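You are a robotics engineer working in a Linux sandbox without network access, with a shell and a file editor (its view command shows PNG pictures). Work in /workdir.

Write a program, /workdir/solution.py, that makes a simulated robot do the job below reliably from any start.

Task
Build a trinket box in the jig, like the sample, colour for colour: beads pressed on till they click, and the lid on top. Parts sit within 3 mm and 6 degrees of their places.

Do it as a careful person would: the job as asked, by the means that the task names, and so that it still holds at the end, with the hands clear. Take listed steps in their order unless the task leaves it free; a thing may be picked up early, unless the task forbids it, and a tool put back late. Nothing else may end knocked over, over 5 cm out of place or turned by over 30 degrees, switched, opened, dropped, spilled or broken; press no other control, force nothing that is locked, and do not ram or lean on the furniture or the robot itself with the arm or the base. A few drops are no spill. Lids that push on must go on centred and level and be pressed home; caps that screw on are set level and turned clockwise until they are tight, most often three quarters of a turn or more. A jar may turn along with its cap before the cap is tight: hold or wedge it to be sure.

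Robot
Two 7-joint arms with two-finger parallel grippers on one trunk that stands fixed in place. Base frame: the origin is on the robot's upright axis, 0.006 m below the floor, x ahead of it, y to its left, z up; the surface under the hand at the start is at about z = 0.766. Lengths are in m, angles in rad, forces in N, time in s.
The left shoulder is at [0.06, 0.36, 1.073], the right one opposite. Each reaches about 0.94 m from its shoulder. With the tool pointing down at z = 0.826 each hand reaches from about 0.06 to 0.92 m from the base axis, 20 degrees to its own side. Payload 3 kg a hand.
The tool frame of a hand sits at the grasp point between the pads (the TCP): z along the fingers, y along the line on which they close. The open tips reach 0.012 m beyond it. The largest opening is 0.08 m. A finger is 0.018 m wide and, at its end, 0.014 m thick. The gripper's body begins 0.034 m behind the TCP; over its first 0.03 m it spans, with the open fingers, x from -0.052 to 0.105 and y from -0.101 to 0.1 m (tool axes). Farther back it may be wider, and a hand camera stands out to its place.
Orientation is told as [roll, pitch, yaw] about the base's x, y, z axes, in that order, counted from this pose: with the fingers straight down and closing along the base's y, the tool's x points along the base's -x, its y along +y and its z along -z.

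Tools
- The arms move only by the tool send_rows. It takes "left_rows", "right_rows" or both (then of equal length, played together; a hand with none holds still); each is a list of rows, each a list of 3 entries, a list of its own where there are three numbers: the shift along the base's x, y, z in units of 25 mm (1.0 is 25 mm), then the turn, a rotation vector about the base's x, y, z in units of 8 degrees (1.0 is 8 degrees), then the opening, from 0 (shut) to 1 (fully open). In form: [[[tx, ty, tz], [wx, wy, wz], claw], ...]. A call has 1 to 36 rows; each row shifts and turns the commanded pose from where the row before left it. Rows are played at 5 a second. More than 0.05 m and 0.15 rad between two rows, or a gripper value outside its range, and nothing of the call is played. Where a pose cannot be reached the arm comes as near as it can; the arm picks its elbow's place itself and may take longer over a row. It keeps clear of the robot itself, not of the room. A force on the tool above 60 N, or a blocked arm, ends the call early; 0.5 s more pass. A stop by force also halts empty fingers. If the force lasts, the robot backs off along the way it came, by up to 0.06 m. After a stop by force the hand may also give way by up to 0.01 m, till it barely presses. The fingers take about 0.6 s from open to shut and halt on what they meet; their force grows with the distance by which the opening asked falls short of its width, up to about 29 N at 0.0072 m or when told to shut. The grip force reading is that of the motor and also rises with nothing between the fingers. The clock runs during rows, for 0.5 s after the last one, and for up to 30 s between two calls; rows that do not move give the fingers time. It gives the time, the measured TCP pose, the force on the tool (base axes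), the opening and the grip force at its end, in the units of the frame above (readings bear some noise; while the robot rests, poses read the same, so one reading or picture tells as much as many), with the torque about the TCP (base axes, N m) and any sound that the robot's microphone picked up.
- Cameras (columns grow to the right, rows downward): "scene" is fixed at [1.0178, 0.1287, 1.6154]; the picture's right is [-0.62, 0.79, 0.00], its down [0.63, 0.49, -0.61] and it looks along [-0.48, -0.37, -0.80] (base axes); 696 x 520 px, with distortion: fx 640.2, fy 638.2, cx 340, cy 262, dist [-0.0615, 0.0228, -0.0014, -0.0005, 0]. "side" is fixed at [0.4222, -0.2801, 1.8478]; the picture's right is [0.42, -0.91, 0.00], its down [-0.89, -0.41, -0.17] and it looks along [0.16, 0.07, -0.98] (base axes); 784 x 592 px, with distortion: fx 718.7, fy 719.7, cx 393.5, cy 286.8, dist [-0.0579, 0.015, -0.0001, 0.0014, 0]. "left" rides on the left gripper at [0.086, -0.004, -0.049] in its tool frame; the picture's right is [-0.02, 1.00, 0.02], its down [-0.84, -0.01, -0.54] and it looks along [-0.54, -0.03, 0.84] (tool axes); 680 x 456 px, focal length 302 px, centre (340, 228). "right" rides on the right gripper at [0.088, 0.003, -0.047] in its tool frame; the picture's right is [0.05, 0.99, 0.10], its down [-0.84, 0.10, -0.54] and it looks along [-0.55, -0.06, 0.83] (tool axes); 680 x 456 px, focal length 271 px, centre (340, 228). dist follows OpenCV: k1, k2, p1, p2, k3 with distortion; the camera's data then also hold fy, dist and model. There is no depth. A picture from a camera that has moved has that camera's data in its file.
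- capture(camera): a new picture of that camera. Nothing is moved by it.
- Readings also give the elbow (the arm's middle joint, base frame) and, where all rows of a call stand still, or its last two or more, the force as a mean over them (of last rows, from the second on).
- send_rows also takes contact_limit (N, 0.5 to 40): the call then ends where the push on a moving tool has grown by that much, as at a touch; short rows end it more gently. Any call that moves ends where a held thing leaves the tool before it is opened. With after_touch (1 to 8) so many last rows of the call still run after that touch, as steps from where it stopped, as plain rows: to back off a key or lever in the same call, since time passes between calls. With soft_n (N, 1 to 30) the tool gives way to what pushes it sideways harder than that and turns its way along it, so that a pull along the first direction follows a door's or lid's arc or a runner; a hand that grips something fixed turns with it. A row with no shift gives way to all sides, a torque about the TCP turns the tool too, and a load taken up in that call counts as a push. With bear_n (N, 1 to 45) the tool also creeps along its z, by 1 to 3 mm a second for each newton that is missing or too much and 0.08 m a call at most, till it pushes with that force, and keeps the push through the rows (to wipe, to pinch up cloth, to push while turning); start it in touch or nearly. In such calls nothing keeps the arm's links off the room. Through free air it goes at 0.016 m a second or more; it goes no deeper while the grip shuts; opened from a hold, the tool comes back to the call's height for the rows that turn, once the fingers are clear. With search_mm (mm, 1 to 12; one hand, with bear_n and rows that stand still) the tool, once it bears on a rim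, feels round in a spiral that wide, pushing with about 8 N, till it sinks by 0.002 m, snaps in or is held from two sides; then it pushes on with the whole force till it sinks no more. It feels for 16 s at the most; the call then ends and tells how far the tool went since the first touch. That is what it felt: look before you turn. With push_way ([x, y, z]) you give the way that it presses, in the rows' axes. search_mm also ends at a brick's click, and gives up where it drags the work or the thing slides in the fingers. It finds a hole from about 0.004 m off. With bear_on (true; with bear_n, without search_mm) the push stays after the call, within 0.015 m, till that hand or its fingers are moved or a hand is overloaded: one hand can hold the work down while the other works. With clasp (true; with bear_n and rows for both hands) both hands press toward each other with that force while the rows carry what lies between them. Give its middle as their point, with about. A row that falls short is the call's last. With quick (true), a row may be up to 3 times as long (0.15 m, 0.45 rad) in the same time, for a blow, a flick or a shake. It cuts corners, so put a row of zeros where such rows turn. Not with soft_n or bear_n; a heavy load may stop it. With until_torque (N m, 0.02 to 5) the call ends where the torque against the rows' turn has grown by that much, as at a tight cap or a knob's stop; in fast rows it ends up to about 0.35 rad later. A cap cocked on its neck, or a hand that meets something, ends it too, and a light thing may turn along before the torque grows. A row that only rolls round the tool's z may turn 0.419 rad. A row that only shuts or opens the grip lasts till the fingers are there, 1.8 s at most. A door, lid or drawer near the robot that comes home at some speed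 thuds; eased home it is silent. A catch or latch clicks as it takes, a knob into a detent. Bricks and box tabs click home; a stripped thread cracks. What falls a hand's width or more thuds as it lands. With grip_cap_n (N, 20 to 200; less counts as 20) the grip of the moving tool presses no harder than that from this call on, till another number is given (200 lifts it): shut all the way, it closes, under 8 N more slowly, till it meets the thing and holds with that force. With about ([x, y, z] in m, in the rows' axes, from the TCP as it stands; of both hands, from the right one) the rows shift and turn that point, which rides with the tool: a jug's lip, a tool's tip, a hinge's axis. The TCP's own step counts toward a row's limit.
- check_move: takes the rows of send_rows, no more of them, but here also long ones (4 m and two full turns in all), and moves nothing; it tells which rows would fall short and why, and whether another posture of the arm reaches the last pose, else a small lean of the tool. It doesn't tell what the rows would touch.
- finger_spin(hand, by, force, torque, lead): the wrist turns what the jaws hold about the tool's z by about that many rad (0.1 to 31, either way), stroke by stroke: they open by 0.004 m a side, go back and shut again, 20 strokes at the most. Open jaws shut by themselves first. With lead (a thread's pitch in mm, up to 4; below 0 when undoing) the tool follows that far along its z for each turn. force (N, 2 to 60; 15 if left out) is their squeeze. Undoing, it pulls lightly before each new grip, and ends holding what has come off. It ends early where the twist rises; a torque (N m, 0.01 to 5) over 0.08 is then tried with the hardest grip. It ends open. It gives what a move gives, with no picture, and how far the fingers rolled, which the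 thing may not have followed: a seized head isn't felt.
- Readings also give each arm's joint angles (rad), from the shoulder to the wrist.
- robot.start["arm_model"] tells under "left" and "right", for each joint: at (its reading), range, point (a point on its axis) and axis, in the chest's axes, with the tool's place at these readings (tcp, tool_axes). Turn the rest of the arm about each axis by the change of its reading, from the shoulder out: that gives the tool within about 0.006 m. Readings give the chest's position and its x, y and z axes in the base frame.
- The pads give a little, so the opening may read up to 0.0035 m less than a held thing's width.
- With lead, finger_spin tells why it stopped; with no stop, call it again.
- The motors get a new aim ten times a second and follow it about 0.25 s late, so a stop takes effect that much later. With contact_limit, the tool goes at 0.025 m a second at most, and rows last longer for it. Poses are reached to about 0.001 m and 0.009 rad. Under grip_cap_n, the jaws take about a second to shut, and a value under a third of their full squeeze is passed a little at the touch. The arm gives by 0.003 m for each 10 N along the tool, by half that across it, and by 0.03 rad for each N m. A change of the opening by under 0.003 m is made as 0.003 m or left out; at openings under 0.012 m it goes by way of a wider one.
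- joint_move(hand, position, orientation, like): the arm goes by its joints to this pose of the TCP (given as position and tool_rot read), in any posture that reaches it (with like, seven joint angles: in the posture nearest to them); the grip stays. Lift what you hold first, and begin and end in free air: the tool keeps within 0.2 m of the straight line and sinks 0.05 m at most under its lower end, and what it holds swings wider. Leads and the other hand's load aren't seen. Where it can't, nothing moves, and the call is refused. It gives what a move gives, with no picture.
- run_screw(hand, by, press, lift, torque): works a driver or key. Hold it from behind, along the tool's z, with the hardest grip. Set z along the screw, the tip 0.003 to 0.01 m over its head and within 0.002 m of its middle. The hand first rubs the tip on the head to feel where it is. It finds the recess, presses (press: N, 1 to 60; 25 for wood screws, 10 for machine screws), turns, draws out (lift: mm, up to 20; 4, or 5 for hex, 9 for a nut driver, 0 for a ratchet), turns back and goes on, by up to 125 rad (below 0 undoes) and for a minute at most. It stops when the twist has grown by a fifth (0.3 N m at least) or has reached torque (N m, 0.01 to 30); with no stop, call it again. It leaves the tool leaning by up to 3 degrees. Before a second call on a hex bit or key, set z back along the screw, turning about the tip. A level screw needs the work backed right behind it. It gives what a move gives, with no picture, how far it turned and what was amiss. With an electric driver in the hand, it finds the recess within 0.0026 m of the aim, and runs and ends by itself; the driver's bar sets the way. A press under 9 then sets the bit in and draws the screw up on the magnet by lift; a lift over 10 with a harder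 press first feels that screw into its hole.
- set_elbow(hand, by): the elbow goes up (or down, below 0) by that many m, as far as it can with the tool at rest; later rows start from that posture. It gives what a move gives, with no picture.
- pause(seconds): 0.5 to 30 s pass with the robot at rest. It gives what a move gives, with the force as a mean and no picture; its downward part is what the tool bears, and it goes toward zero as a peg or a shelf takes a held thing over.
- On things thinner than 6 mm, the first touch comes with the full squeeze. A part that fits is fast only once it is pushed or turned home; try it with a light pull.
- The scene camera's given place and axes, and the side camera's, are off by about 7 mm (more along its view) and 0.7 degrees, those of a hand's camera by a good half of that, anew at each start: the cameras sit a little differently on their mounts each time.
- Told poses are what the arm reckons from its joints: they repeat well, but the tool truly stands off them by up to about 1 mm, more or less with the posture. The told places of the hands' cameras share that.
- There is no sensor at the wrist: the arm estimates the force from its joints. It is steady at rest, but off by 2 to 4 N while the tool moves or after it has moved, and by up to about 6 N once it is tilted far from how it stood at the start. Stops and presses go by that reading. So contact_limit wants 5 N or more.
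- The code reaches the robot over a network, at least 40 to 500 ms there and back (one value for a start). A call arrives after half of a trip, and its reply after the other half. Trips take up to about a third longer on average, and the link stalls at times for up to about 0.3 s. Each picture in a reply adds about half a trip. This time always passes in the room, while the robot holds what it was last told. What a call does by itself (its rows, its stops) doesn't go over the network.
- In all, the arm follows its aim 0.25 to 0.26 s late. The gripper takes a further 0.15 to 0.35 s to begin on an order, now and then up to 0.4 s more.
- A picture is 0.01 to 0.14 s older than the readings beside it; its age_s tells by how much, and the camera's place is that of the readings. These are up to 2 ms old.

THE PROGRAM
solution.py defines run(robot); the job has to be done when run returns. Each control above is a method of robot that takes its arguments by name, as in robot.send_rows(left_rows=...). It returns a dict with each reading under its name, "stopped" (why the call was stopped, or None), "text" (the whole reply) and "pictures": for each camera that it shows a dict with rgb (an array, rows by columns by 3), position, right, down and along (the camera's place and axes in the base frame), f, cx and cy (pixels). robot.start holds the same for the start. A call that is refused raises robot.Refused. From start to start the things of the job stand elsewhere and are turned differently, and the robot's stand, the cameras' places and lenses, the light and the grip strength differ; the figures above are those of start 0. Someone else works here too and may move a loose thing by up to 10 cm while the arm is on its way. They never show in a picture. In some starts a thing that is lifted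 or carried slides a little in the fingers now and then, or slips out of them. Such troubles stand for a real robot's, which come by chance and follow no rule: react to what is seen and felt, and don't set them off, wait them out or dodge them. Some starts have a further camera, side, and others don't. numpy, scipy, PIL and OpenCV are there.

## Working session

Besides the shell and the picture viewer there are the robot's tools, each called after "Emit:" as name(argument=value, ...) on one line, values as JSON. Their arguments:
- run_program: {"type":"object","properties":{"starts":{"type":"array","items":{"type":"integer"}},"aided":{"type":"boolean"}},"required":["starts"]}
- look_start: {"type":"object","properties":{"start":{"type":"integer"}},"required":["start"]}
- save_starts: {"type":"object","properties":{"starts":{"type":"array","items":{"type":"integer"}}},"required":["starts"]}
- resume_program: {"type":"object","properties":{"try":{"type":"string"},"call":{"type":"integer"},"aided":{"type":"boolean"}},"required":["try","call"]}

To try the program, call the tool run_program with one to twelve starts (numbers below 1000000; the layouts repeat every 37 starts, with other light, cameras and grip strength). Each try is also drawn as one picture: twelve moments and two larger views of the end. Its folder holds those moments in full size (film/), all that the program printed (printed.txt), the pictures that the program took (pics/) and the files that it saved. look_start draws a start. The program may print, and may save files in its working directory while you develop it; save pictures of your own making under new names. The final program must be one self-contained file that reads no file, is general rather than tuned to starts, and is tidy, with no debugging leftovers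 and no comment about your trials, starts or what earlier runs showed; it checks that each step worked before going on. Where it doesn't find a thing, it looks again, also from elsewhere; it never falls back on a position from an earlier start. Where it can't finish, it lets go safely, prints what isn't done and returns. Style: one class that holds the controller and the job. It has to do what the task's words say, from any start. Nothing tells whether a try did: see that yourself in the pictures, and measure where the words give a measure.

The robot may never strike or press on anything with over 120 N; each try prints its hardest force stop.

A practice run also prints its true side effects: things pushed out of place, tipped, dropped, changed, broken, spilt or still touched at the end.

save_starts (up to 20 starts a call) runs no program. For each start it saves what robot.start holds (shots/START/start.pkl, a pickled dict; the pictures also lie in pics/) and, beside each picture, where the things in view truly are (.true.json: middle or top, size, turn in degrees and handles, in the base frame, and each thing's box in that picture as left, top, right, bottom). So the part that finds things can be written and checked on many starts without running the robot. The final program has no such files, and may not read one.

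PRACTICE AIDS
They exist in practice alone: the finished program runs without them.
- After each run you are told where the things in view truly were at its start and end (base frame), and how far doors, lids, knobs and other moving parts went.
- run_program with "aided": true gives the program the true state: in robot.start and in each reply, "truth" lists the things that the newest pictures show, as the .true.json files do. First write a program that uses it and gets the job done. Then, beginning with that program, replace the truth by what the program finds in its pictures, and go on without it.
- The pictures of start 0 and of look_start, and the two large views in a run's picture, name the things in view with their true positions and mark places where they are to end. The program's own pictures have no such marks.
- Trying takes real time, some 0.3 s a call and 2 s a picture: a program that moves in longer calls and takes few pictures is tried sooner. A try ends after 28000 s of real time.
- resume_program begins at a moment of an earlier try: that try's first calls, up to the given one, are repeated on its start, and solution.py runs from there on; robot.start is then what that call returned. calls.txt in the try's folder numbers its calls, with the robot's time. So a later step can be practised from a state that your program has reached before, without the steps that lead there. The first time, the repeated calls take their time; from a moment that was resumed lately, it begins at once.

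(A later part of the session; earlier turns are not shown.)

```bash
cd /workdir && cat src/h_find.py src/i_plan.py
```

```text
    # ------------------------------------------------------------ the loose parts and the sample

    def solids(self, kind, frame):
        return [(frame @ self.in_metres(middle), half * self.scale) for middle, half in DRAWINGS[kind].solids]

    def standing(self, steps=None):
        """The solids of the jig, of what is built in it, and of the sample."""
        boxes = self.solids('jig', self.jig) + self.solids('floor', self.floor)
        for step in self.built if steps is None else steps:
            boxes += self.solids(step.kind, self.seat_of(step))
        return boxes + ([] if self.sample is None else self.solids('sample', self.sample))

    def measure(self, view, kind, guess, search=8):
        """A thing's pose on a level by its edges, and the share of them that was found."""
        small = 'bead' in kind
        x, share = fit([(view, DRAWINGS[kind], lambda x: inv(view.frame) @ self.sized(guess @ pose(x[:3], x[3])))],
                       [2.5 * MM, 2.5 * MM, 0.3 * MM, (10 if small else 3) * DEG], search, spacing=1 if small else 2)
        return guess @ pose(x[:3], x[3]), share

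    def by_holes(self, view, bar, along=25, across=7):
        """A bar's pose, slid to where its holes show best, and how much darker than their rims they are."""
        grid = level_grid([(-HOLE - along - 5, HOLE + along + 6), (-across - 5, across + 6)], BAR_HEIGHT, 1.0)
        light = np.log(read(view.rgb, project(view, apply(self.sized(bar), grid))).sum(2) + 30)
        rim = (abs(np.hypot(*np.mgrid[-5:6, -5:6]) - 4.6) < 0.5).astype(np.uint8)
        spot = np.maximum(cv2.erode(light, rim) - cv2.blur(light, (3, 3)), 0)[5:-5, 5:-5]
        both = (spot[:-2 * HOLE] + spot[2 * HOLE:]) / 2
        i, j = np.unravel_index(both.argmax(), both.shape)
        return bar @ pose(np.array([i - along, j - across, 0]) * self.scale), both.max()

    def in_sight(self, view, kind, frame):
        """Whether a picture would show a thing at this pose whole and from well above."""
        points = np.vstack([corners(box) for box in self.solids(kind, frame)])
        return (apart(frame, view.frame) < SIGHT * (view.frame[2, 3] - self.table)
                and read_at(view, view.clear, points).min() > 0.5)

    def bead_in(self, view, guess):
        """A bead's pose, the share of its edges and whether its outline is that of an upright one."""
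        at, share = self.measure(view, 'bead', guess)
        tries = [self.measure(view, 'lying bead', guess @ pose(yaw=yaw * DEG), 5) for yaw in range(0, 360, 30) if share < 0.85]
        lying, better = max(tries, key=lambda result: result[1], default=(None, 0))
        return (at, share, True) if better < share + 0.1 else (lying, better + 0.1, False)

    def hole_in(self, view, bead):
        """How plainly a picture shows a hole in a bead, and the way that it points."""
        middle = bead[:3, 3] + (0, 0, BEAD_RADIUS * self.scale)
        eye = (view.frame[:3, 3] - middle) / norm(view.frame[:3, 3] - middle)

        def plainness(end):
            inner, rim = (read_at(view, view.rgb, apply(self.sized(end), ring(radius, BEAD_HEIGHT / 2))).sum(1) for radius in (1, 5.2))
            return (1 - inner.mean() / (np.percentile(rim, 25) + 1)) * np.clip(3 * end[:3, 2] @ eye - 1, 0, 1)

        end = max([pose(middle)] + [pose(middle, yaw * DEG, pitch * DEG) for yaw in range(0, 360, 6) for pitch in (82, 90, 98)],
                  key=plainness)
        return plainness(end), end[:3, 2]

    def bar_in(self, view, guess):
        """A bar's pose, the share of its edges and whether its holes point up."""
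        at, share = self.measure(view, 'bar', guess)
        slid, depth = self.by_holes(view, at)
        if depth > 0.12:
            return *self.measure(view, 'bar', slid, search=0), True
        at, share = self.measure(view, 'edgewise bar', at)
        beside = apply(self.sized(at), np.c_[both_sides(patch(100, 1, (0, 17))), np.full(200, 7)])
        return at, share * (read_at(view, view.colours['paper'], beside).mean() > 0.55), False

    def examined(self, view, kind, colour, guess):
        """The part that lies at about this pose, if there is one."""
        if kind == 'lid':
            at, share, upright = *self.measure(view, kind, guess), True
        else:
            at, share, upright = self.bar_in(view, guess) if kind == 'bar' else self.bead_in(view, guess)
        if share < 0.66 or not self.in_sight(view, kind, at):
            return None
        if colour == 'red':
            top = apply(self.sized(at), np.c_[patch(70, 1), np.full(70, BAR_HEIGHT)])
            is_pink = pinkness(read_at(view, view.balanced, top)) @ read_at(view, view.colours['red'], top) > 0
            colour = 'pink' if is_pink else 'purple'
        return loose_part(kind, colour, at, upright)

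    def parts_in(self, view):
        """The loose parts that a picture shows well."""
        found = []
        area = around(view.frame, SIGHT * (view.frame[2, 3] - self.table) + 0.07)
        for (kind, colour), (pattern, height, turn_step, room, most) in SOUGHT.items():
            boxes = self.standing() + [box for part in found for box in self.solids(part.kind, part.pose)]
            matched = match(view, pattern, area, self.table + height * self.scale, self.scale,
                            np.arange(0, 180, turn_step) * DEG, blanked(view, boxes, MM))
            for _, guess in peaks(matched, 0.5, np.multiply(room, MM), most + 3):
                guess = raised(guess, -height * self.scale)
                ahead, aside, _ = apply(inv(self.jig), guess[:3, 3])
                if abs(ahead) < 0.22 and abs(aside) < 0.52 and self.in_sight(view, kind, guess):
                    found += filter(None, [self.examined(view, kind, colour, guess)])
        return found

    def stray_in(self, views, kind, colour, near):
        """A part that lies anyhow, also on or against other things, as pictures from several sides show it."""
        pattern, height, turn_step, room, _ = SOUGHT[kind, tone_of(colour)]
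        known = [(part, part.pose) for part in self.loose] + [(step, self.seat_of(step)) for step in self.built]
        boxes = self.solids('sample', self.sample) + (self.standing([]) if colour == 'plain' else [])
        for thing, at in known:
            if (thing.kind, tone_of(thing.colour)) == (kind, tone_of(colour)) or (thing.kind, colour) == ('lid', 'plain'):
                boxes += self.solids(thing.kind, at)
        masks = [blanked(view, boxes, 2 * MM) for view in views]
        seeds = [seed for (view, mask), z in product(zip(views, masks), (0.01, 0.045, 0.08))
                 for _, seed in peaks(match(view, pattern, around(near, 0.17), self.table + z, self.scale,
                                            np.arange(0, 180, 2 * turn_step) * DEG, mask), 0.2, np.multiply(room, MM), 2)]
        if not seeds:
            return None
        tilts = {'bar': (25, 0), 'bead': (0, 0), 'lid': (20, 20)}[kind]
        score, at = match_in_space(views, masks, pattern, self.scale, seeds, np.r_[0.012, 0.012, 0.02, np.radians((10, *tilts))])
        dbg('stray', kind, colour, score, at[:3, 3], yaw_of(at) / DEG, tilt_of(at) / DEG)
        if score < (0.55 if kind == 'lid' else 0.33) or not 0 < at[2, 3] - self.table < 0.11 or apply(inv(self.jig), at[:3, 3])[0] > 0.125:
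            return None
        return loose_part(kind, colour, at @ pose((0, 0, -height * self.scale)), astray=True)

    def is_gone(self, view, part):
        """Whether a picture shows bare paper where a part was."""
        middle = patch(9 if part.kind == 'bead' else 100, 3)
        points = apply(self.sized(part.pose), np.c_[middle, np.full(len(middle), 9)])
        seen = read_at(view, blanked(view, self.standing(), MM), points)
        return seen.mean() > 0.3 and read_at(view, view.colours['paper'], points) @ seen > 0.25 * seen.sum()

    def notice(self, view):
        """Bring the list of loose parts up to date with a picture."""
        found = self.parts_in(view)
        kept = [part for part in self.loose if not (self.in_sight(view, part.kind, part.pose) and self.is_gone(view, part))
                and not any(self.room_around(new.kind, new.pose, part.pose[None, :3, 3]) < 5 * MM for new in found)]
        self.loose = found + kept
        return found

    def forget(self, part):
        self.loose = [other for other in self.loose if other is not part]

    def sample_in(self, view):
        """The sample's pose by one picture, and the share of its edges that bear it out."""
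        matched = match(view, SAMPLE_PATTERN, WORK_AREA, self.table + (CARD + 74) * self.scale, self.scale,
                        np.arange(0, 180, 5) * DEG, step=3 * MM)
        return max([self.measure(view, 'sample', raised(guess, -74 * self.scale) @ pose(yaw=turn), search=12)
                    for _, guess in peaks(matched, 0.45, (0.1, 0.1), 2) for turn in (0, np.pi / 2)],
                   key=lambda result: result[1], default=(None, 0.0))

    def layer_votes(self, view):
        """For each layer of the sample and each colour: how much of it a picture shows on the sample's sides."""
        votes = np.zeros((len(COLOURS), len(COLOURS)))
        for layer, side in product(range(len(COLOURS)), (-1, 1)):
            bar = self.sample @ self.in_metres(bar_seat(layer, side))
            face = apply(self.sized(bar), np.c_[patch(64, 1, (0, side * BAR_WIDTH / 2)), np.full(64, BAR_HEIGHT / 2)])
            to_eye = view.frame[:3, 3] - face.mean(0)
            if side * bar[:3, 1] @ to_eye > 0.3 * norm(to_eye):
                seen = {name: read_at(view, view.colours[name] * view.clear, face) for name in ('red', 'plain', 'green')}
                pink = pinkness(read_at(view, view.balanced, face)) > 0.3
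                seen.update(pink=seen['red'] * pink, purple=seen['red'] * ~pink)
                votes[layer] += [seen[colour].mean() for colour in COLOURS]
        return votes

    def read_sample(self, views):
        """Find the sample, look at its sides, and give the colours of its layers from the bottom up."""
        sightings = [self.sample_in(view) for view in views]
        self.sample = max(sightings, key=lambda result: result[1])[0]
        if self.sample is None:
            return None
        hand = 'left' if self.sample[1, 3] > self.jig[1, 3] else 'right'
        ahead = bearing(hand, self.sample[:3, 3])
        facing = ahead + wrapped(yaw_of(self.sample) - ahead, np.pi / 2)
        close = []
        for turn in (0, 90, -90, 20, 70):
            yaw = facing + SIDE[hand] * turn * DEG
            foot = apply(pose(self.sample[:3, 3], yaw), (-0.05, 0, 0.02))
            close.append(self.look_at(hand, foot, tool_pose(foot, yaw, -8 * DEG), 0.15))
            sightings.append(self.sample_in(close[-1]))
            self.sample, share = max(sightings, key=lambda result: result[1])
            votes = sum(self.layer_votes(view) for view in close)
            ranked = sorted((votes[range(len(order)), order].sum(), order) for order in permutations(range(len(COLOURS))))
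            dbg('sample', share, self.sample[:3, 3], votes)
            if share > 0.5 and ranked[-1][0] - ranked[-2][0] > 1.3:
                return [COLOURS[index] for index in ranked[-1][1]]
        return None

    def survey(self, hand, asides=(0.0, 0.16, 0.31)):
        """Look over a hand's side of the table and take note of the parts; gives the pictures."""
        views = []
        for aside in asides:
            point = apply(self.jig, (-0.085, SIDE[hand] * aside, 0))
            views.append(self.look_at(hand, point, tool_pose(point, yaw_of(self.jig), 12 * DEG), 0.23))
            self.notice(views[-1])
        return views

    def looks_round(self, hand, point, lean, height):
        """Pictures of a point from four sides, taken as they are asked for."""
        yaws = bearing(hand, point) - SIDE[hand] * np.radians((-80, 10, 95, 180))
        now = swing_and_turn(hand, self.aim[hand])[1]
        for yaw in yaws if abs(yaws[0] - now) < abs(yaws[-1] - now) else yaws[::-1]:
            yield self.look_at(hand, point, tool_pose(point, yaw, lean * DEG), height)

    def clutter_in(self, views):
        """Points on whatever stands behind the jig: all that no picture shows as bare paper, and the table's back."""
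        strip = level_grid([(0.105, BACK + 0.04), (-0.55, 0.22)], 0, 5 * MM)
        grid, paper = apply(self.jig, strip), False
        for view in views:
            seen = read(view.colours['paper'] * view.clear, project(view, grid))
            seen *= norm(grid - view.frame[:3, 3], axis=2) < 2.4 * (view.frame[2, 3] - self.table)
            paper |= cv2.erode(seen, np.ones((3, 3))) > 0.5
        taken = (~paper | (strip[..., 0] > BACK)).astype(np.uint8)
        feet = grid[::2, ::2][cv2.morphologyEx(taken, cv2.MORPH_OPEN, np.ones((7, 7)), borderValue=0)[::2, ::2] > 0]
        return np.vstack([feet + (0, 0, z) for z in np.linspace(0.01, CLUTTER_HEIGHT, 5)])

    # ------------------------------------------------------------ planning
    # A plan tells which hand comes down on which part and how (take), and what is done then (action).

    def obstacles(self, near, but=None, steps=None):
        """Points on everything around a pose, except on one loose part; now, or after some steps."""
        boxes = self.standing(steps) + [box for part in self.loose if part is not but for box in self.solids(part.kind, part.pose)]
        points = np.vstack([filled([(middle, half + MM) for middle, half in boxes if half[2] > MM]), self.clutter])
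        return points[norm(points - near[:3, 3], axis=1) < 0.3]

    def room_around(self, kind, frame, points):
        return clearance(self.solids(kind, pose()), apply(inv(frame), points))

    def effort(self, hand, tool, gap, points):
        """The cost of having the tool at a pose."""
        cost = strain(hand, tool)
        if cost == np.inf or apply(tool, HAND_CORNERS)[:, 2].min() < self.table - MM:
            return np.inf
        return cost + crowding(hand_room(hand, tool, gap, points))

    def hold(self, part, hand, grip, points, skews=(0,)):
        """The best way for a hand to have this grip on a loose part: the tool's pose and the opening."""
        best = NO_WAY
        for skew, turn in product(skews, grip.turns):
            square = part.pose @ pose(yaw=turn * DEG) @ grip.tool
            tool = pose(square[:3, 3], skew * DEG) @ shifted(square, -square[:3, 3])
            least = strain(hand, tool) + 0.2 * abs(skew)
            if least >= best.cost or skew and self.room_around(part.kind, tool @ inv(grip.tool), points) < 2 * MM:
                continue
            width = (GRIP_WIDTH[part.kind] * self.scale + 0.02 * abs(np.sin(skew * DEG))) / np.cos(skew * DEG)
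            for spare, tightness in ((0.014, 0), (0.008, 0.5), (0.004, 2)):
                if least + tightness < best.cost:
                    cost = tightness + 0.2 * abs(skew) + self.effort(hand, tool, width + spare, points)
                    best = cheapest([best, Record(cost=cost, tool=tool, opening=width + spare, part=tool @ inv(grip.tool))])
        return best

    def around_seat(self, step):
        """The obstacles around a seat; a bead's own dowel is none."""
        seat = self.seat_of(step)
        points = self.obstacles(seat)
        if step.kind == 'bead':
            local = apply(inv(seat), points)
            points = points[(local[:, 2] > 2 * MM) & (norm(local[:, :2], axis=1) > 0.01)]
        return points

    def fitting(self, step, hand, grip, points):
        """The best way to bring a part to its seat with this grip: its turn and roll, and how far it slides by itself."""
        seat, best = self.seat_of(step), NO_WAY
        entry = self.entry_height(step)
        opening = GRIP_WIDTH[step.kind] * self.scale + RELEASE
        for roll, turn in product(ROLLS[step.kind], grip.turns):
            tilt = pose(yaw=turn * DEG, roll=roll * DEG)
            if roll:
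                slides = [entry - TIP_DEPTH]
            else:
                slides = np.arange(0, max(MM, entry - 0.014), 3 * MM) if step.kind == 'bar' else [0.0]
            for slide in slides:
                tool = raised(seat, slide) @ tilt @ grip.tool
                cost = max(strain(hand, tool), strain(hand, raised(tool, entry + HOVER - slide)))
                cost += 100 * slide + 0.4 * abs(roll) + (20 if roll else 0)
                if cost < best.cost:
                    cost += crowding(hand_room(hand, tool, opening, points))
                    best = cheapest([best, Record(cost=cost, tilt=tilt, slide=slide, rolled=bool(roll))])
        return best

    def fittings(self, step):
        """All hands and grips with which a step can be done, the best first."""
        points = self.around_seat(step)
        ways = [(hand, grip, self.fitting(step, hand, grip, points)) for hand in SIDE for grip in GRIPS[step.kind] if grip.firm]
        return ranked(Record(cost=grip.cost + way.cost, hand=hand, grip=grip, way=way) for hand, grip, way in ways)

    def takings(self, part, points):
        """All hands and grips with which a part can be taken up, the best first."""
        grips = RIGHTING_GRIPS if part.kind == 'bead' and not part.upright else []
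        ways = [(hand, grip, self.hold(part, hand, grip, points, SKEWS[part.kind]))
                for hand in SIDE for grip in grips + GRIPS[part.kind]]
        return ranked(Record(cost=grip.cost + take.cost + (2 * DETOUR if grips and not grip.laid else 0),
                             hand=hand, grip=grip, take=take) for hand, grip, take in ways)

    def direct_plan(self, part, points, fittings):
        """The best plan that brings a part straight to its seat."""
        best = NO_WAY
        for option in fittings:
            extra = option.cost - fittings[0].cost
            if extra < min(best.cost, DETOUR):
                take = self.hold(part, option.hand, option.grip, points)
                best = cheapest([best, Record(cost=extra + take.cost, action='fit', part=part, hand=option.hand,
                                              grip=option.grip, take=take, way=option.way)])
        return best

    def stroke_plan(self, part, points, opening, strokes):
        """The best of some strokes, each given by its own cost, the tool's poses and where it shifts the part."""
        best = NO_WAY
        for (cost, path, shift), hand in product(strokes, SIDE):
            for tool in path:
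                cost += self.effort(hand, tool, opening, points) if cost < best.cost else 0
            best = cheapest([best, Record(cost=cost, action='stroke', part=part, hand=hand, path=path[1:], shift=shift,
                                          take=Record(tool=path[0], opening=opening))])
        return best

    def tipping_plan(self, part, points):
        """The best plan that tips a bar from its edge onto its face: one pad sweeps it over, rising as it goes."""
        strokes = []
        for option, turn, side in product(GRIPS['bar'], (0, np.pi), (-1, 1)):
            across = side * part.pose[:3, 1]
            start = shifted(part.pose @ pose(yaw=turn) @ option.tool, 0.007 * across)
            strokes.append((option.cost, [start, shifted(start, 0.019 * across + (0, 0, 0.013))], 0.013 * across))
        return self.stroke_plan(part, points, 0.032, strokes)

    def onward_plan(self, part, points, fittings):
        """The best plan for a part without moving it elsewhere first."""
        if part.astray or not part.upright and part.kind != 'bar':
            return NO_WAY
        return self.direct_plan(part, points, fittings) if part.upright else self.tipping_plan(part, points)

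    def free_places(self, part):
        """Poses on the paper where a part would have room, each with the obstacles around it."""
        points = np.vstack([self.obstacles(self.jig @ pose((0, aside, 0)), part) for aside in (-0.2, 0.2)])
        grid = apply(self.jig, level_grid(PAPER, 0, 0.01))
        room = np.minimum(cKDTree(points[:, :2]).query(grid[..., :2])[0], 0.08) - 0.1 * norm(grid - part.pose[:3, 3], axis=2)
        room -= 0.1 * abs(apply(inv(self.jig), grid)[..., 0] + 0.09)
        for _, spot in peaks((grid, room + 1, 0 * room), 0.5, (0.035, 0.035), 24):
            near = points[norm(points - spot[:3, 3], axis=1) < 0.25]
            for yaw in range(0, 1 if part.kind == 'bead' else 180, 15):
                place = spot @ pose(yaw=yaw * DEG)
                outline = np.vstack([corners(box) for box in self.solids(part.kind, inv(self.jig) @ place)])
                if outline[:, 0].min() > PAPER[0][0] - 0.012 and self.room_around(part.kind, place, near) > 0.012:
                    yield place, near

    def relay_plan(self, part, points, fittings):
        """The best plan that lays a part down elsewhere, where it is easy to go on with."""
        best, takings = NO_WAY, self.takings(part, points)[:8]
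        for place, near in self.free_places(part) if takings else ():
            moved = loose_part(part.kind, part.colour, place, part.upright or part.kind == 'bead')
            onward = min(self.onward_plan(moved, near, fittings[:8]).cost, 3 * DETOUR)
            for option in takings:
                cost = DETOUR + onward + option.cost
                if cost < best.cost:
                    put = self.hold(moved, option.hand, option.grip.laid or option.grip, near)
                    best = cheapest([best, Record(cost=cost + put.cost, action='lay', part=part, hand=option.hand,
                                                  grip=option.grip, take=option.take, put=put)])
            if best.cost < DETOUR + takings[0].cost + 1:
                break
        return best

    def dragging_plan(self, part, points, fittings):
        """The best plan that draws a bar, with the shut fingertips on its top, to where it is easy to go on with."""
        near = cKDTree(points[:, :2])
        axis = apply(self.sized(part.pose), np.outer(np.linspace(-50, 50, 51), (1, 0, 0)))
        across = part.pose[:3, 1]
        later = self.obstacles(part.pose, part, self.steps[:WALL_STEPS]) if part.astray else points

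        def outlook(shift):
            rooms = [near.query((axis + share * shift)[:, :2])[0].min() for share in np.linspace(0, 1, 12)]
            if min(rooms) < min(rooms[0] - MM, 0.011) or apply(inv(self.jig), axis + shift)[:, 0].min() < PAPER[0][0]:
                return NO_WAY
            moved = loose_part(part.kind, part.colour, shifted(part.pose, shift), part.upright)
            onward = min(self.onward_plan(moved, later, fittings[:8]).cost,
                         3 * DETOUR - 100 * self.room_around(part.kind, raised(moved.pose, 0.05), later))
            return Record(cost=1.5 * DETOUR + onward + 10 * (norm(shift) + abs(shift @ across)), shift=shift)

        def strokes(option):
            for lean, offset, yaw in product((12, 28, 50), (0, -25, 25, -45, 45), range(0, 360, 18)):
                spot = offset, -3 * option.shift @ across / norm(option.shift), BAR_HEIGHT
                start = part.pose @ tool_pose(np.multiply(spot, self.scale), yaw * DEG, lean * DEG) @ pose((0.009, 0, -0.012))
                path = [start] + [shifted(raised(start, -4 * MM), share * option.shift) for share in (0, 0.5, 1)]
                yield option.cost + 0.03 * lean + 0.1 * abs(offset), path, option.shift

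        best = NO_WAY
        for option in ranked(outlook(length * pose(yaw=yaw_of(part.pose) + way * DEG)[:3, 0])
                             for way, length in product(range(0, 360, 20), (0.025, 0.05, 0.08, 0.115)))[:8]:
            if option.cost + 2 < best.cost:
                best = cheapest([best, self.stroke_plan(part, points[points[:, 2] > self.table + 8 * MM], 0.0, strokes(option))])
        return best

    def plan_for(self, parts, fittings):
        """The best plan for any of these parts; the roundabout ones are only sought when they may be better."""
        cases = [(part, self.obstacles(part.pose, part)) for part in parts]
        plans = [self.onward_plan(part, points, fittings) for part, points in cases]
        if cheapest(plans).cost > DETOUR:
            plans += [self.relay_plan(part, points, fittings) for part, points in cases]
        if cheapest(plans).cost > 2 * DETOUR:
            plans += [self.dragging_plan(part, points, fittings) for part, points in cases if part.kind == 'bar']
        return ranked(plans)

    def gets_walled_in(self, part):
        """Whether no hand could get at a part once the walls stand."""
        points = self.obstacles(part.pose, part, self.steps[:WALL_STEPS])
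        return (apart(part.pose, self.jig) < 0.13 and not self.takings(part, points)
                and (part.kind != 'bar' or self.dragging_plan(part, points, []).cost > 5 * DETOUR))

    def spare_place(self):
        """The best way to lay the held part on the table."""
        held, best = self.held, NO_WAY
        for place, near in self.free_places(loose_part(held.kind, held.colour, self.tool(held.hand) @ held.pose)):
            best = cheapest([best, self.hold(loose_part(held.kind, held.colour, place), held.hand, self.present_grip(), near)])
            if best.cost < 1:
                break
        if best is NO_WAY:
            raise Mishap(f'there is no room to lay the {held.kind} down')
        return best

    def present_grip(self):
        return Record(tool=inv(self.held.pose), turns=GRIPS[self.held.kind][0].turns)
```

```bash
cd /workdir && cat src/j_work.py src/m_job.py src/dev.py tmp/drops.py
```

```text
    # ------------------------------------------------------------ handling parts

    def reach_for(self, hand, part, tool, opening):
        """Bring the open fingers down around a part, making sure on the way that it is still there."""
        self.claw[hand] = opening / FULL_GAP
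        self.travel(hand, raised(tool, 0.09))
        if self.lower(hand, raised(tool, 0.03)) > 3 * MM or self.is_gone(self.look(hand), part):
            raise Mishap(f'the {part.kind} is not as it was')
        if self.lower(hand, tool) > (7 if part.astray else 3) * MM or apart(self.tool(hand), tool) > 4 * MM:
            raise Mishap(f'something was in the way to the {part.kind}')

    def take(self, plan):
        """Take a part and lift it."""
        hand, part = plan.hand, plan.part
        self.reach_for(hand, part, plan.take.tool, plan.take.opening)
        self.set_gap(hand, 0)
        dbg('gap', self.gap(hand), 'tool err', (self.tool(hand) - plan.take.tool)[:3, 3] * 1000)
        if not -5 * MM < self.gap(hand) - GRIP_WIDTH[part.kind] * self.scale < MM:
            self.set_gap(hand, plan.take.opening)
            raise Mishap(f'the fingers missed the {part.kind}')
        self.held = Record(hand=hand, kind=part.kind, colour=part.colour,
                           pose=inv(self.tool(hand)) @ plan.take.tool @ inv((plan.grip.laid or plan.grip).tool))
        self.forget(part)
        self.rise(hand, self.safe_height(self.aim[hand]))
        self.check_grip(self.look(hand), unsure=True)

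    def stroke(self, plan):
        """Tip or drag a bar."""
        self.reach_for(plan.hand, plan.part, plan.take.tool, plan.take.opening)
        for tool in plan.path:
            self.move(plan.hand, tool, 5 * MM, rest=1)
            dbg('stroke', ((self.tool(plan.hand) - tool)[:3, 3] * 1000).round(1), self.state[plan.hand + '_ft_force'])
        plan.part.pose, plan.part.astray = shifted(plan.part.pose, plan.shift), False
        self.rise(plan.hand)

    def safe_height(self, tool):
        """The least height over the table at which the tool and the held part, over this place, clear everything."""
        held, points = self.held, self.obstacles(tool)
        sag = tool[2, 3] - min(corners(box)[:, 2].min() for box in self.solids(held.kind, tool @ held.pose))
        points, height = points[points[:, 2] > self.table + CARRY_HEIGHT], sag + CARRY_HEIGHT + 0.08
        while height > sag + CARRY_HEIGHT + MM:
            lower = within_reach(held.hand, raised(tool, self.table + height - 0.008 - tool[2, 3]))
            if min(hand_room(held.hand, lower, 0.016, points), self.room_around(held.kind, lower @ held.pose, points)) < 0.011:
                break
            height -= 0.008
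        return height

    def carry(self, to, via=()):
        """Carry the held part to a pose, no higher than the things on the way demand, so that it cannot fall far."""
        hand, start = self.held.hand, self.aim[self.held.hand]
        stops = [raised(tool, start[2, 3] - tool[2, 3]) for tool in (start, *via, to)]
        path = [tool for a, b in zip(stops, stops[1:]) for tool in glide(hand, a, b, 0.022)]
        heights = maximum_filter1d([self.safe_height(tool) for tool in path], 3)
        heights = np.minimum(np.maximum.accumulate(heights), np.maximum.accumulate(heights[::-1])[::-1])
        rows = np.arange(len(path))
        heights = (heights - 0.02 * abs(rows - rows[:, None])).max(1)
        path = [within_reach(hand, raised(tool, self.table + height - tool[2, 3])) for tool, height in zip(path, heights)]
        self.go(hand, glide(hand, start, path[0], 0.02) + path[1:] + glide(hand, path[-1], to, 0.016), 2)

    def let_go(self, opening):
        hand, self.held = self.held.hand, None
        self.set_gap(hand, opening)
        self.rise(hand)

    def grip_in(self, view, guess, play):
        """The held part's pose in the tool's frame by its edges, and the share of them that was found."""
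        kind, to_camera = self.held.kind, inv(self.mount[self.held.hand])
        x, share = fit([(view, DRAWINGS[kind], lambda x: to_camera @ self.sized(guess @ pose(x[:3], *x[3:])))],
                       PLAY[kind] * play, search=10 * play, spacing=0.7 if kind == 'bead' else 1.5)
        return guess @ pose(x[:3], *x[3:]), share

    def check_grip(self, view, unsure=False):
        """Measure how the held part sits between the fingers; what it hides is then left out of the picture."""
        held = self.held
        if self.gap(held.hand) < 5 * MM:
            raise Mishap(f'the {held.kind} slipped out')
        at, share = self.grip_in(view, held.pose, 1)
        if unsure or share < 0.7:
            guesses = [(held.pose, 3)]
            if held.kind == 'bar':
                guesses.append((inv(view.tool) @ self.by_holes(view, view.tool @ at, 20, 1)[0], 1))
            other, better = max((self.grip_in(view, *guess) for guess in guesses), key=lambda result: result[1])
            if better > share + 0.04:
                at, share = other, better
        change = inv(held.pose) @ at
        dbg('in hand', round(share, 2), (change[:3, 3] * 1000).round(2), (Rotation.from_matrix(change[:3, :3]).as_rotvec() / DEG).round(2))
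        if share > 0.55:
            held.pose = at
        view.in_front += [(middle, half + 2 * MM) for middle, half in self.solids(held.kind, inv(self.mount[held.hand]) @ held.pose)]

    def check_floor(self, view):
        """Measure where the floor lies in the jig."""
        drawing = assembled([(DRAWINGS['floor'], pose())] + [(bar_drawing(drilled=False) if step.kind == 'bar'
                                                              else DRAWINGS[step.kind], step.seat) for step in self.built])
        guess = raised(self.floor, self.table - self.floor[2, 3])
        x, share = fit([(view, drawing, lambda x: inv(view.frame) @ self.sized(guess @ pose(x[:3], x[3])))],
                       [1.2 * MM, 1.2 * MM, 0.4 * MM, 0.7 * DEG], search=8)
        dbg('floor', round(share, 2), (x[:3] * 1000).round(2), round(x[3] / DEG, 2))
        if share > 0.4:
            self.floor = guess @ pose(x[:3], x[3])

    def check_both(self):
        view = self.look(self.held.hand)
        self.check_grip(view)
        self.check_floor(view)

    def put_down(self, put):
        """Lay the held part on the table."""
        held = self.held
        above = put.part @ inv(held.pose)
        self.carry(raised(above, self.table + self.safe_height(above) - above[2, 3]))
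        self.check_grip(self.look(held.hand))
        self.lower(held.hand, put.part @ inv(held.pose))
        self.loose.append(loose_part(held.kind, held.colour, put.part))
        self.let_go(put.opening)

    # ------------------------------------------------------------ fitting parts

    def tool_over(self, step, way, height, aside=(0, 0)):
        """The tool's pose that has the held part at a height over its seat."""
        return self.seat_of(step) @ pose((*np.multiply(aside, MM), height)) @ way.tilt @ inv(self.held.pose)

    def height_over(self, step):
        """How far the held part, at its higher end, is over its seat."""
        reach = 0 if step.kind == 'bead' else HOLE * self.scale
        ends = apply(self.tool(self.held.hand) @ self.held.pose, [(-reach, 0, 0), (reach, 0, 0)])
        return ends[:, 2].max() - self.seat_of(step)[2, 3]

    def refitted(self, step, plan):
        """The planned way to the seat, or a new one if the part sits otherwise in the fingers."""
        tool = inv(self.held.pose)
        if norm((tool - plan.grip.tool)[:3, 3]) < 3 * MM and norm(turn_between(tool, plan.grip.tool)) < 3 * DEG:
            return plan.way
        way = self.fitting(step, plan.hand, self.present_grip(), self.around_seat(step))
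        dbg('refit', way.cost, plan.way.cost)
        if way.cost > plan.way.cost + DETOUR:
            raise Mishap(f'the {step.kind} sits badly in the fingers')
        return way

    def round_the_box(self, hand, to):
        """Poses that lead a bead to its corner outside of the walls, so that it cannot fall into the box."""
        start, end = (complex(*(tool - self.floor)[:2, 3]) for tool in (self.aim[hand], to))
        sweep, straight = np.angle(end / start), glide(hand, self.aim[hand], to, 0.01)
        count = int(abs(sweep) / (50 * DEG))
        spots = [(share, 0.11 * np.exp(1j * (np.angle(start) + share * sweep))) for share in np.arange(1, count + 1) / (count + 0.7)]
        return [shifted(tool, (spot.real, spot.imag, 0) + (self.floor - tool)[:3, 3])
                for share, spot in spots for tool in [straight[int(share * len(straight))]]]

    def try_on(self, step, plan, aside):
        """Line the held part up over its seat and lower it as far as the hand goes along. True if it went on."""
        hand, entry = plan.hand, self.entry_height(step)
        for _ in range(3):
            way = self.refitted(step, plan)
            self.move(hand, self.tool_over(step, way, entry + HOVER), 8 * MM, rest=3)
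            self.check_both()
            dbg('hover off', ((self.tool(hand) - self.tool_over(step, way, entry + HOVER))[:3, 3] * 1000).round(2))
            if apart(self.tool(hand), self.tool_over(step, way, 0)) < 1.2 * MM:
                break
        depth = TIP_DEPTH if way.rolled else 2 * TIP_DEPTH
        self.move(hand, self.tool_over(step, way, entry + HOVER / 2, aside), rest=1)
        self.lower(hand, self.tool_over(step, way, entry - depth, aside), 2 * MM)
        self.check_grip(self.look(hand))
        dbg('entered', round((self.height_over(step) - entry + depth) * 1000, 1), self.state[hand + '_ft_force'], bool(self.state['stopped']))
        if self.height_over(step) > entry - depth / 2 + MM / 2:
            return False
        if not way.rolled:
            self.lower(hand, raised(self.aim[hand], (way.slide or -2 * MM) - self.height_over(step)))
            dbg('lowered', round(self.height_over(step) * 1000, 1), way.slide, self.state[hand + '_ft_force'], bool(self.state['stopped']))
        return step.kind != 'lid' or self.height_over(step) < 2.5 * MM

    def install(self, step, plan):
        """Bring the held part to its seat, let it go, and make sure that it sits there."""
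        hand, entry = plan.hand, self.entry_height(step)
        self.clicked = False
        above = within_reach(hand, self.tool_over(step, self.refitted(step, plan), entry + 0.016), 0)
        self.carry(above, self.round_the_box(hand, above) if step.kind == 'bead' else ())
        self.check_both()
        for aside in FEELERS:
            if self.try_on(step, plan, aside):
                break
            self.move(hand, raised(self.aim[hand], max(0, entry - self.height_over(step)) + 0.012), 8 * MM)
            self.check_both()
        else:
            raise Mishap(f'the {step.kind} would not go on')
        self.let_go(GRIP_WIDTH[step.kind] * self.scale + RELEASE)
        if not self.is_seated(hand, step):
            raise Mishap(f'the {step.kind} is not in its place')

    def is_seated(self, hand, step):
        """Look, from another side too if need be, whether a part lies in its place."""
        ahead = bearing(hand, self.floor[:3, 3])
        for yaw in (yaw_of(self.aim[hand]), ahead + 60 * DEG, ahead - 60 * DEG):
            middle = (self.floor[:3, 3] + self.seat_of(step)[:3, 3]) / 2 + (0, 0, 0.02)
            view = self.look_at(hand, middle, tool_pose(middle, yaw, 12 * DEG), 0.155)
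            self.check_floor(view)
            view.in_front += [(inv(view.frame) @ frame, half) for frame, half in self.standing()]
            seat = self.seat_of(step)
            at, share = self.measure(view, step.kind, raised(seat, 1.5 * MM) if step.kind == 'bead' else seat, search=6)
            dbg('seated', round(share, 2), ((inv(seat) @ at)[:3, 3] * 1000).round(1), round(yaw_of(inv(seat) @ at) / DEG, 1))
            if share > 0.62 and apart(at, seat) < 2.6 * MM:
                return True
        return False

    def press(self, step):
        """Press on a bead with the shut fingertips, harder and harder, until it clicks. True if it did."""
        middle, points = apply(self.sized(self.seat_of(step)), (0, 0, 10)), self.around_seat(step)

        def cost(hand, tool):
            turn = norm(turn_between(self.aim[hand], tool)) if hand == self.working else 10
            return self.effort(hand, tool, 0, points) + 10 * (np.pi - tilt_of(tool)) + 0.3 * turn

        hand, tool = min(((hand, tool_pose(middle, yaw * DEG, lean * DEG) @ pose((0, 0, -0.012 - 8 * self.scale)))
                          for hand, yaw, lean in product(SIDE, range(0, 360, 15), range(-20, 31, 5))), key=lambda way: cost(*way))
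        self.claw[hand] = 0.0
        self.travel(hand, raised(tool, 0.02))
        self.move(hand, raised(tool, 6 * MM), 8 * MM)
        unloaded = self.state[hand + '_ft_force'][2]
        for _ in range(18):
            off = (self.tool(hand) - tool)[:3, 3]
            dbg('press', (off * 1000).round(1), self.state[hand + '_ft_force'], self.clicked, hand, round(180 - tilt_of(tool) / DEG))
            if self.clicked or self.state[hand + '_ft_force'][2] - unloaded > PRESS or off[2] < -4 * MM:
                break
            self.follow(hand, [shifted(self.aim[hand], (-off[0], -off[1], -3 * MM))], 1)
        self.move(hand, raised(tool, 0.012), 8 * MM, rest=0)
        self.rise(hand)
        if off[2] < -4 * MM:
            raise Mishap('the bead is not on its dowel')
        return self.clicked

    # ------------------------------------------------------------ the job

    def missing(self):
        """The kinds and colours of the parts that are neither fitted nor known to lie somewhere."""
        needed, known = (Counter((part.kind, part.colour) for part in parts) for parts in (self.steps, self.built + self.loose))
        return list(needed - known)

    def search_around(self, hand, point):
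        """Look at a place from one side after another until no part is missing; failing that, seek strays there."""
        views = []
        for view in self.looks_round(hand, np.r_[point[:2], self.table], 0, 0.2):
            views.append(view)
            self.notice(view)
            if not self.missing():
                return
        for kind, colour in self.missing():
            self.loose += filter(None, [self.stray_in(views, kind, colour, pose(point))])

    def search(self):
        """Search one place after another until no part is missing."""
        for ahead, aside in ((-0.03, 0), (-0.05, -0.17), (-0.05, -0.35), (-0.05, 0.15), (-0.08, 0.3)):
            if self.missing():
                self.search_around('left' if aside > 0 else 'right', apply(self.jig, (ahead, aside, 0)))

    def find_hole(self, hand, bead, view):
        """Tell how a bead lies: by a picture from above if it looks round in that, else from all sides."""
        views = [view]
        if self.measure(view, 'bead', bead.pose)[1] < 0.85:
            views += self.looks_round(hand, bead.pose[:3, 3], -25, TRAVEL_HEIGHT)
        plainness, way = max((self.hole_in(view, bead.pose) for view in views), key=lambda result: result[0])
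        dbg('hole', plainness, way)
        bead.pose, bead.upright = pose(bead.pose[:3, 3], np.arctan2(-way[1], -way[0])), plainness < 0.2

    def seen_closely(self, plan):
        """The part of a plan, as a close look shows it."""
        part, point = plan.part, plan.part.pose[:3, 3]
        for turn in (0, 180, 90):
            view = self.look_at(plan.hand, point, tool_pose(point, yaw_of(plan.take.tool) + turn * DEG, 18 * DEG))
            for found in self.notice(view):
                if found.kind == part.kind and apart(found.pose, part.pose) < 0.013:
                    if found.kind == 'bead':
                        self.find_hole(plan.hand, found, view)
                    return found
            if not any(other is part for other in self.loose):
                break
        self.forget(part)
        self.search_around(plan.hand, point)
        return None

    def work_on(self, step):
        """Do the next thing that a step needs. True when its part is in place."""
        if not any(alike(part, step) for part in self.loose):
            self.search()
        fittings = self.fittings(step)
        parts = [part for part in self.loose if alike(part, step)]
        plans = self.plan_for([part for part in self.loose if part.astray], []) or self.plan_for(parts, fittings)
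        if not plans:
            raise DeadEnd(f'no {name_of(step)} can be ' + ('taken' if parts else 'found'))
        plan = min(plans, key=lambda plan: plan.cost + 10 * apart(plan.part.pose, self.seat_of(step)))
        if not plan.part.astray:
            part = self.seen_closely(plan)
            plan = cheapest(self.plan_for([part] if part and alike(part, step) else [], fittings))
            if plan is NO_WAY:
                return False
        dbg('plan', len(self.built), name_of(plan.part), plan.action, plan.hand, plan.action != 'stroke' and plan.grip.name, round(plan.cost, 1), plan.part.pose[:2, 3], plan.part.upright, plan.part.astray, plan.action == 'fit' and plan.way.rolled)
        if plan.action == 'stroke':
            self.stroke(plan)
            return False
        self.take(plan)
        if plan.action == 'lay':
            self.put_down(plan.put)
            return False
        self.install(step, plan)
        return True

    def free_hand(self):
        """Lay down what the working hand still holds, and raise it."""
        hand = self.working
        self.follow(hand, [], 2)
        if self.held and self.gap(hand) > 5 * MM:
            self.rise(hand, self.safe_height(self.aim[hand]))
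            self.put_down(self.spare_place())
        self.held = None
        self.rise(hand)

    def recover(self, step):
        """After a mishap: get the hand free and look how things lie. True if the step's part is in its place."""
        hand, place = self.working, self.tool(self.working)
        self.free_hand()
        self.loose = [part for part in self.loose if not part.astray]
        if self.missing() and apart(place, self.seat_of(step)) < 0.07 and self.is_seated(hand, step):
            return True
        self.search_around(hand, place[:3, 3])
        self.search()
        return False

    def do_step(self, step):
        """Get a step's part into its place, and a bead pressed on, whatever mishaps there are on the way."""
        upset, dead_ends = False, 0
        for _ in range(MOST_TRIES):
            try:
                in_place = upset and self.recover(step)
                upset = False
                if in_place or self.work_on(step):
                    if step.kind == 'bead' and not (self.clicked or self.press(step) or self.press(step)):
                        print('Not done: a bead was pressed hard but did not click.')
                    return True
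            except Mishap as mishap:
                print(f'With the {name_of(step)}: {str(mishap)[:90]}.')
                dbg('MISHAP', mishap)
                upset, dead_ends = True, dead_ends + isinstance(mishap, DeadEnd)
                if dead_ends > 1:
                    break
        return False

    def prepare(self):
        """Calibrate both hands, find the parts, and list the steps by the sample."""
        self.find_jig('left')
        views = self.survey('left')
        order = self.read_sample(views)
        self.find_jig('right')
        views += self.survey('right')
        self.clutter = self.clutter_in(views)
        order = order or self.read_sample(views + self.survey('right', [0.45]) + self.survey('left', [0.24, 0.45]))
        if not order:
            raise Mishap('the sample could not be read')
        self.steps = [Record(kind='bar', colour=colour, seat=bar_seat(layer, side))
                      for layer, colour in enumerate(order) for side in (-1, 1)]
        self.steps += [Record(kind='bead', colour=None, seat=seat) for seat in BEAD_SEATS]
        self.steps += [Record(kind='lid', colour=None, seat=LID_SEAT)]
        self.search()
        dbg(order, [(p.kind, p.colour) for p in self.loose])
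        for part in self.loose:
            part.astray |= self.gets_walled_in(part)

    def assemble(self):
        """Do the steps in their order; nothing can be built on a wall that lacks a bar."""
        for step in self.steps:
            if self.do_step(step):
                self.built.append(step)
            elif step.kind == 'bar':
                break
        lacking = Counter(map(name_of, self.steps)) - Counter(map(name_of, self.built))
        print('Not done: the box lacks ' + ', '.join(lacking.elements()) + '.' if lacking else 'All parts are in their places.')

    def build(self):
        try:
            self.prepare()
            self.assemble()
        except Mishap as mishap:
            print(f'Not done: nothing is built, as {mishap}.')
        for hand in sorted(SIDE, key=lambda hand: hand != self.working):
            try:
                if self.held:
                    self.free_hand()
                self.park(hand)
            except Mishap as mishap:
                print(f'Not done: the {hand} hand is not clear, as {mishap}.')


def run(robot):
    BoxBuilder(robot).build()


import pickle as _pickle, time as _time
class _Recorder:
    def __init__(s, robot):
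        s._r = robot; s.start = robot.start; s.Refused = robot.Refused; s._log = [('start', {}, s._slim(robot.start))]
    def _slim(s, o):
        o = dict(o); o['pictures'] = {c: {k: v for k, v in p.items() if k != 'rgb'} for c, p in o.get('pictures', {}).items()}; return o
    def __getattr__(s, name):
        def call(**kw):
            o = getattr(s._r, name)(**kw); s._log.append((name, kw, s._slim(o))); return o
        return call
_plain_run = run
def run(robot):
    global _rec
    _rec = _Recorder(robot); t = _time.time(); c = _time.process_time()
    try: _plain_run(_rec)
    finally:
        _pickle.dump(_rec._log, open('log.pkl', 'wb')); open('dbg.txt', 'w').write('\n'.join(_dbg) + '\n'); print('real', round(_time.time() - t), 'cpu', round(_time.process_time() - c))
_dbg = []; _rec = None
def dbg(*a):
    s = ' '.join(str(np.round(v, 4).tolist()) if isinstance(v, (float, np.ndarray, np.floating)) else str(v) for v in a)
    if _rec is None: print(s)
    else: _dbg.append(f'[{len(_rec._log) - 1}] ' + s)
import copy as _copy
_plain_look = BoxBuilder.look
def _snap(b):
    d = {k: v for k, v in vars(b).items() if k in ('mount', 'scale', 'table', 'jig', 'floor', 'sample', 'held', 'built', 'steps', 'jig_for', 'claw', 'aim', 'working')}
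    d = _copy.deepcopy(d); d['loose'] = [dict(vars(p)) for p in b.loose]; d['clutter'] = b.clutter
    d['state'] = {k: v for k, v in b.state.items() if k != 'pictures'}
    return d
def _look(b, camera):
    v = _plain_look(b, camera)
    if _rec is not None: _rec._log[-1][2]['snap'] = _snap(b)
    elif hasattr(b.robot, 'L') and isinstance(b.robot.L, list): b.robot.L[b.robot.i][2]['snap'] = _snap(b)
    return v
BoxBuilder.look = _look

# test harness: lets go of held parts at random moments, to exercise the recovery
_plain_follow = BoxBuilder.follow
_DROP_P = {'bar': 0.4, 'bead': 0.6, 'lid': 0.8}
def _follow(b, hand, poses, rest=0, **o):
    if not hasattr(b, '_rng'): b._rng = np.random.default_rng(int(abs(b.aim['left'][0, 3]) * 1e5) + _SEED); b._done = set()
    h = b.held
    if h and not hasattr(h, 'left'):
        h.left = b._rng.integers(3, 48) if len(b.built) not in b._done and b._rng.random() < _DROP_P[h.kind] else 10 ** 6; b._done.add(len(b.built))
    if h and not o and h.left < len(poses) + rest:
        _plain_follow(b, hand, poses[:max(1, h.left)]); T = b.tool(hand)
        b.claw[hand] = 0.33; _plain_follow(b, hand, [], 3); b.claw[hand] = 0; _plain_follow(b, hand, [], 3); h.left = 10 ** 6
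        dbg('DROP', len(b.built), name_of(h), (apply(inv(b.jig), T[:3, 3]) * 1000).round())
        b.state = dict(b.state, stopped='dropped'); return False
    if h: h.left -= len(poses) + rest if not o else -10 ** 6
    return _plain_follow(b, hand, poses, rest, **o)
BoxBuilder.follow = _follow
_SEED = 0
```

```bash
cd /workdir/tmp && cat t31.py ds.py mkexp.py phantom.py; cat ../build.sh; grep -h "in hand" ../runs/011_*/dbg.txt ../runs/014_start{7,10,12}/dbg.txt | awk '{print int($4*20)/20}' | sort -n | uniq -c | tr '\n' ';'
```

```text
from ds import *
run=int(sys.argv[1]); ims=[]
for s in map(int,sys.argv[2:]):
    L=LOG(run,s); C=caps(run,s); first=[i for i in C if L[i][2]['snap']['steps']][0]; b,_=at(run,s,first)
    I=[i for i in C if i<first and len(L[i][2]['snap']['jig_for'])>(L[i][1]['camera']=='right') and L[i][2]['snap']['aim'][L[i][1]['camera']][2,3]-b.table>0.19]
    V=[at(run,s,i)[1] for i in I]; cl=b.clutter_in(V)
    G=level_grid([(-0.05,0.34),(-0.58,0.4)],0,0.0015)[::-1,::-1]; W=apply(b.jig,G)
    w=[read(v.clear,project(v,W))/norm(W-v.frame[:3,3],axis=2)**8+1e-9 for v in V]
    im=(sum(read(v.rgb,project(v,W))*k[...,None] for v,k in zip(V,w))/sum(w)[...,None])[:,:,::-1].astype(np.uint8).copy()
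    def px(P): P=apply(inv(b.jig),P); return np.c_[(G[0,0,1]-P[:,1])/0.0015,(G[0,0,0]-P[:,0])/0.0015].round().astype(np.int32)
    for u in px(cl): cv2.circle(im,tuple(u.tolist()),1,(0,0,255),-1)
    T={t['name']:t for l in L[:first] for t in l[2].get('truth',[]) if 'size' in t and not any(w in t['name'] for w in('bar','bead','lid','floor')) and t['foot_top_z'][1]-b.table>0.02}
    for t in T.values():
        P=apply(pose(t['centre'],t['yaw']*DEG),rectangle(*[(-a/2,a/2) for a in t['size'][:2]],0)[1]); cv2.polylines(im,[px(P)],True,(255,0,0),1); cv2.putText(im,str(round((t['foot_top_z'][1]-b.table)*1000)),tuple(px(np.array([t['centre']]))[0].tolist()),0,0.5,(255,255,0),2)
    ims.append(im)
sheet(ims,2)
import sys,time,pickle; sys.path.insert(0,'/workdir'); sys.path.insert(0,'/workdir/tmp')
import tr, rp; import solution as S; from solution import *
cv2.setNumThreads(1)
np.set_printoptions(precision=2,suppress=True,linewidth=200)
ALL=(0,1,3,4,6,8,10,11,12,13,17,19)
def ds(s):
    r=rp.Replay((6,s)); b=BoxBuilder(r); cal=pickle.load(open(f'/workdir/tmp/cal{s}.pkl','rb'))
    for h in SIDE: b.mount[h]=cal[h][0]
    _,b.jig,b.scale=cal['right']; b.floor=b.jig; b.table=b.jig[2,3]
    caps=[(k['camera'],rp.full(o)['pictures'][k['camera']]) for n,k,o in r.L if n=='capture']
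    V=[b.developed(c,p) for c,p in caps]
    return b,V
import copy,os
_LC={}
def LOG(run,s):
    if (run,s) not in _LC: _LC[run,s]=rp.log((run,s))
    return _LC[run,s]
def at(run,s,i):
    "builder and view as at capture number i"
    L=LOG(run,s); b=BoxBuilder(Record(start=rp.full(L[0][2]))); d=copy.deepcopy(L[i][2]['snap']); d['loose']=[loose_part(p['kind'],p['colour'],p['pose'],p['upright'],p.get('astray',False)) for p in d['loose']]
    vars(b).update(d); c=L[i][1]['camera']; return b,b.developed(c,rp.full(L[i][2])['pictures'][c])
def caps(run,s): return [i for i,l in enumerate(LOG(run,s)) if 'snap' in l[2]]
def overlay(v,items,size=None,centre=None,z=3):
    "items: (drawing, drawing->world)"
    im=cv2.resize(np.clip(v.rgb[:,:,::-1],0,255).astype(np.uint8),None,fx=z,fy=z,interpolation=cv2.INTER_CUBIC); A=[]
    for (d,T),col in zip(items,[(255,0,0),(0,0,255),(0,255,255)]*9):
        P,_=visible_edges(v,d,inv(v.frame)@T,1.5); uv=project(v,apply(T,P)); A.append(uv)
        for u in uv: cv2.circle(im,tuple(((u+0.5)*z-0.5).round().astype(int).tolist()),1,col,-1)
    if size:
        c=(np.vstack(A).mean(0) if centre is None else np.array(centre))*z; im=cv2.getRectSubPix(im,(int(size[0]*z),int(size[1]*z)),tuple(map(float,c)))
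    return im
def sheet(ims,cols):
    ims=list(ims)
    while len(ims)%cols: ims.append(ims[0]*0)
    cv2.imwrite('/workdir/tmp/m.png',np.vstack([np.hstack(ims[i:i+cols]) for i in range(0,len(ims),cols)]))
def quiet(): S.dbg=lambda *a:None
# mkexp.py body.py : aided dev solution; builder is set up from truth (no calibration), then body(b) runs
from t8 import *
import subprocess
W={}
for s in range(25):
    b=world(s); W[s]=(np.round(tr.load(s)['left_position'][:2],3).tolist()+np.round(tr.load(s)['right_position'][:2],3).tolist(),[float(v) for v in (*b.jig[:2,3],yaw_of(b.jig),*b.sample[:2,3],yaw_of(b.sample))],[float(v) for p in b.loose if p.kind=='lid' for v in p.pose[:2,3]])
open('_res.py','w').write(f'''
_W={W!r}
def truth_parts(b,T):
    out=[]
    for t in T:
        k=[k for k,w in(('bar','drilled'),('bead','bead'),('lid','knobbed')) if w in t['name']]
        if k: p=loose_part(k[0],t['name'].split()[0] if k[0]=='bar' else None,pose((*t['centre'][:2],b.table),t['yaw']*DEG)); p.t=t; out.append(p)
    return out
def _plain_run(robot):
    b=BoxBuilder(robot); T=robot.start['truth']; bar=[t for t in T if 'bar' in t['name']][0]; b.table=bar['foot_top_z'][0]; b.scale=bar['size'][0]/114
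    smp=[t for t in T if 'sample' in t['name']][0]
    b.tag=min(_W,key=lambda s:norm(np.array(_W[s][1][3:5])-(pose(smp['centre'],(smp['yaw']+90)*DEG)@pose((0.019,0,0)))[:2,3])); w=_W[b.tag][1]
    b.jig=b.floor=pose((*w[:2],b.table),w[2]); b.sample=pose((*w[3:5],b.table+0.005),w[5]); b.loose=truth_parts(b,T)
    b.clutter=filled([block((0.135,0.2),(-0.07,0.05),(0,0.085),b.jig),block((0.175,0.2),(-0.55,0.22),(0,0.085),b.jig)],0.012); b.park('left'); body(b)
'''+open(sys.argv[1]).read())
subprocess.run(['/workdir/build.sh','src/dev.py','tmp/_res.py'])
from ds import *
from ds import _LC as ds_LC
run=int(sys.argv[1])
for s in map(int,sys.argv[2:]):
    L=LOG(run,s); C=caps(run,s); seen=[]; out=[]
    for i,j in zip(C,C[1:]):
        old=[tuple(p['pose'][:2,3]) for p in L[i][2]['snap']['loose']]; sn=L[j][2]['snap']
        for p in sn['loose']:
            if tuple(p['pose'][:2,3]) in old: continue
            T=[t for k in (i,j) for t in L[k][2]['truth'] if (p['colour'] or p['kind']) in t['name']]
            if not any(norm(p['pose'][:2,3]-t['centre'][:2])<0.012 for t in T) and not any(norm(p['pose'][:2,3]-q)<0.02 for q in seen):
                seen.append(p['pose'][:2,3]); out.append(f"{i}:{p['colour'] or p['kind']}{'' if p['upright'] else '-L'}{'-A' if p['astray'] else ''}{(apply(inv(sn['jig']),p['pose'][:3,3])[:2]*1000).round().astype(int).tolist()}")
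    print(s,*out[:8]); del ds_LC[run,s]
#!/bin/bash
cd /workdir; cat src/[a-z]_*.py > solution.py; for f in "$@"; do cat $f >> solution.py; done; python3 -c "import solution"
      1 0.2;      1 0.3;      8 0.35;     10 0.4;      2 0.45;      2 0.65;     18 0.7;     41 0.75;     71 0.8;    251 0.85;    144 0.9;     82 0.95;
```

```bash
cd /workdir/tmp && python3 t31.py 14 0 3 4 10 17 19 && grep "in hand 0\.[0-5]" ../runs/011_*/dbg.txt ../runs/014_*/dbg.txt | awk -F'[: ]' '{print $1}' | sort | uniq -c | tr '\n' ';'
```

```text
     20 ../runs/011_start5/dbg.txt;      1 ../runs/014_start0/dbg.txt;      2 ../runs/014_start1/dbg.txt;      2 ../runs/014_start12/dbg.txt;      1 ../runs/014_start18/dbg.txt;      2 ../runs/014_start19/dbg.txt;     13 ../runs/014_start4/dbg.txt;
```

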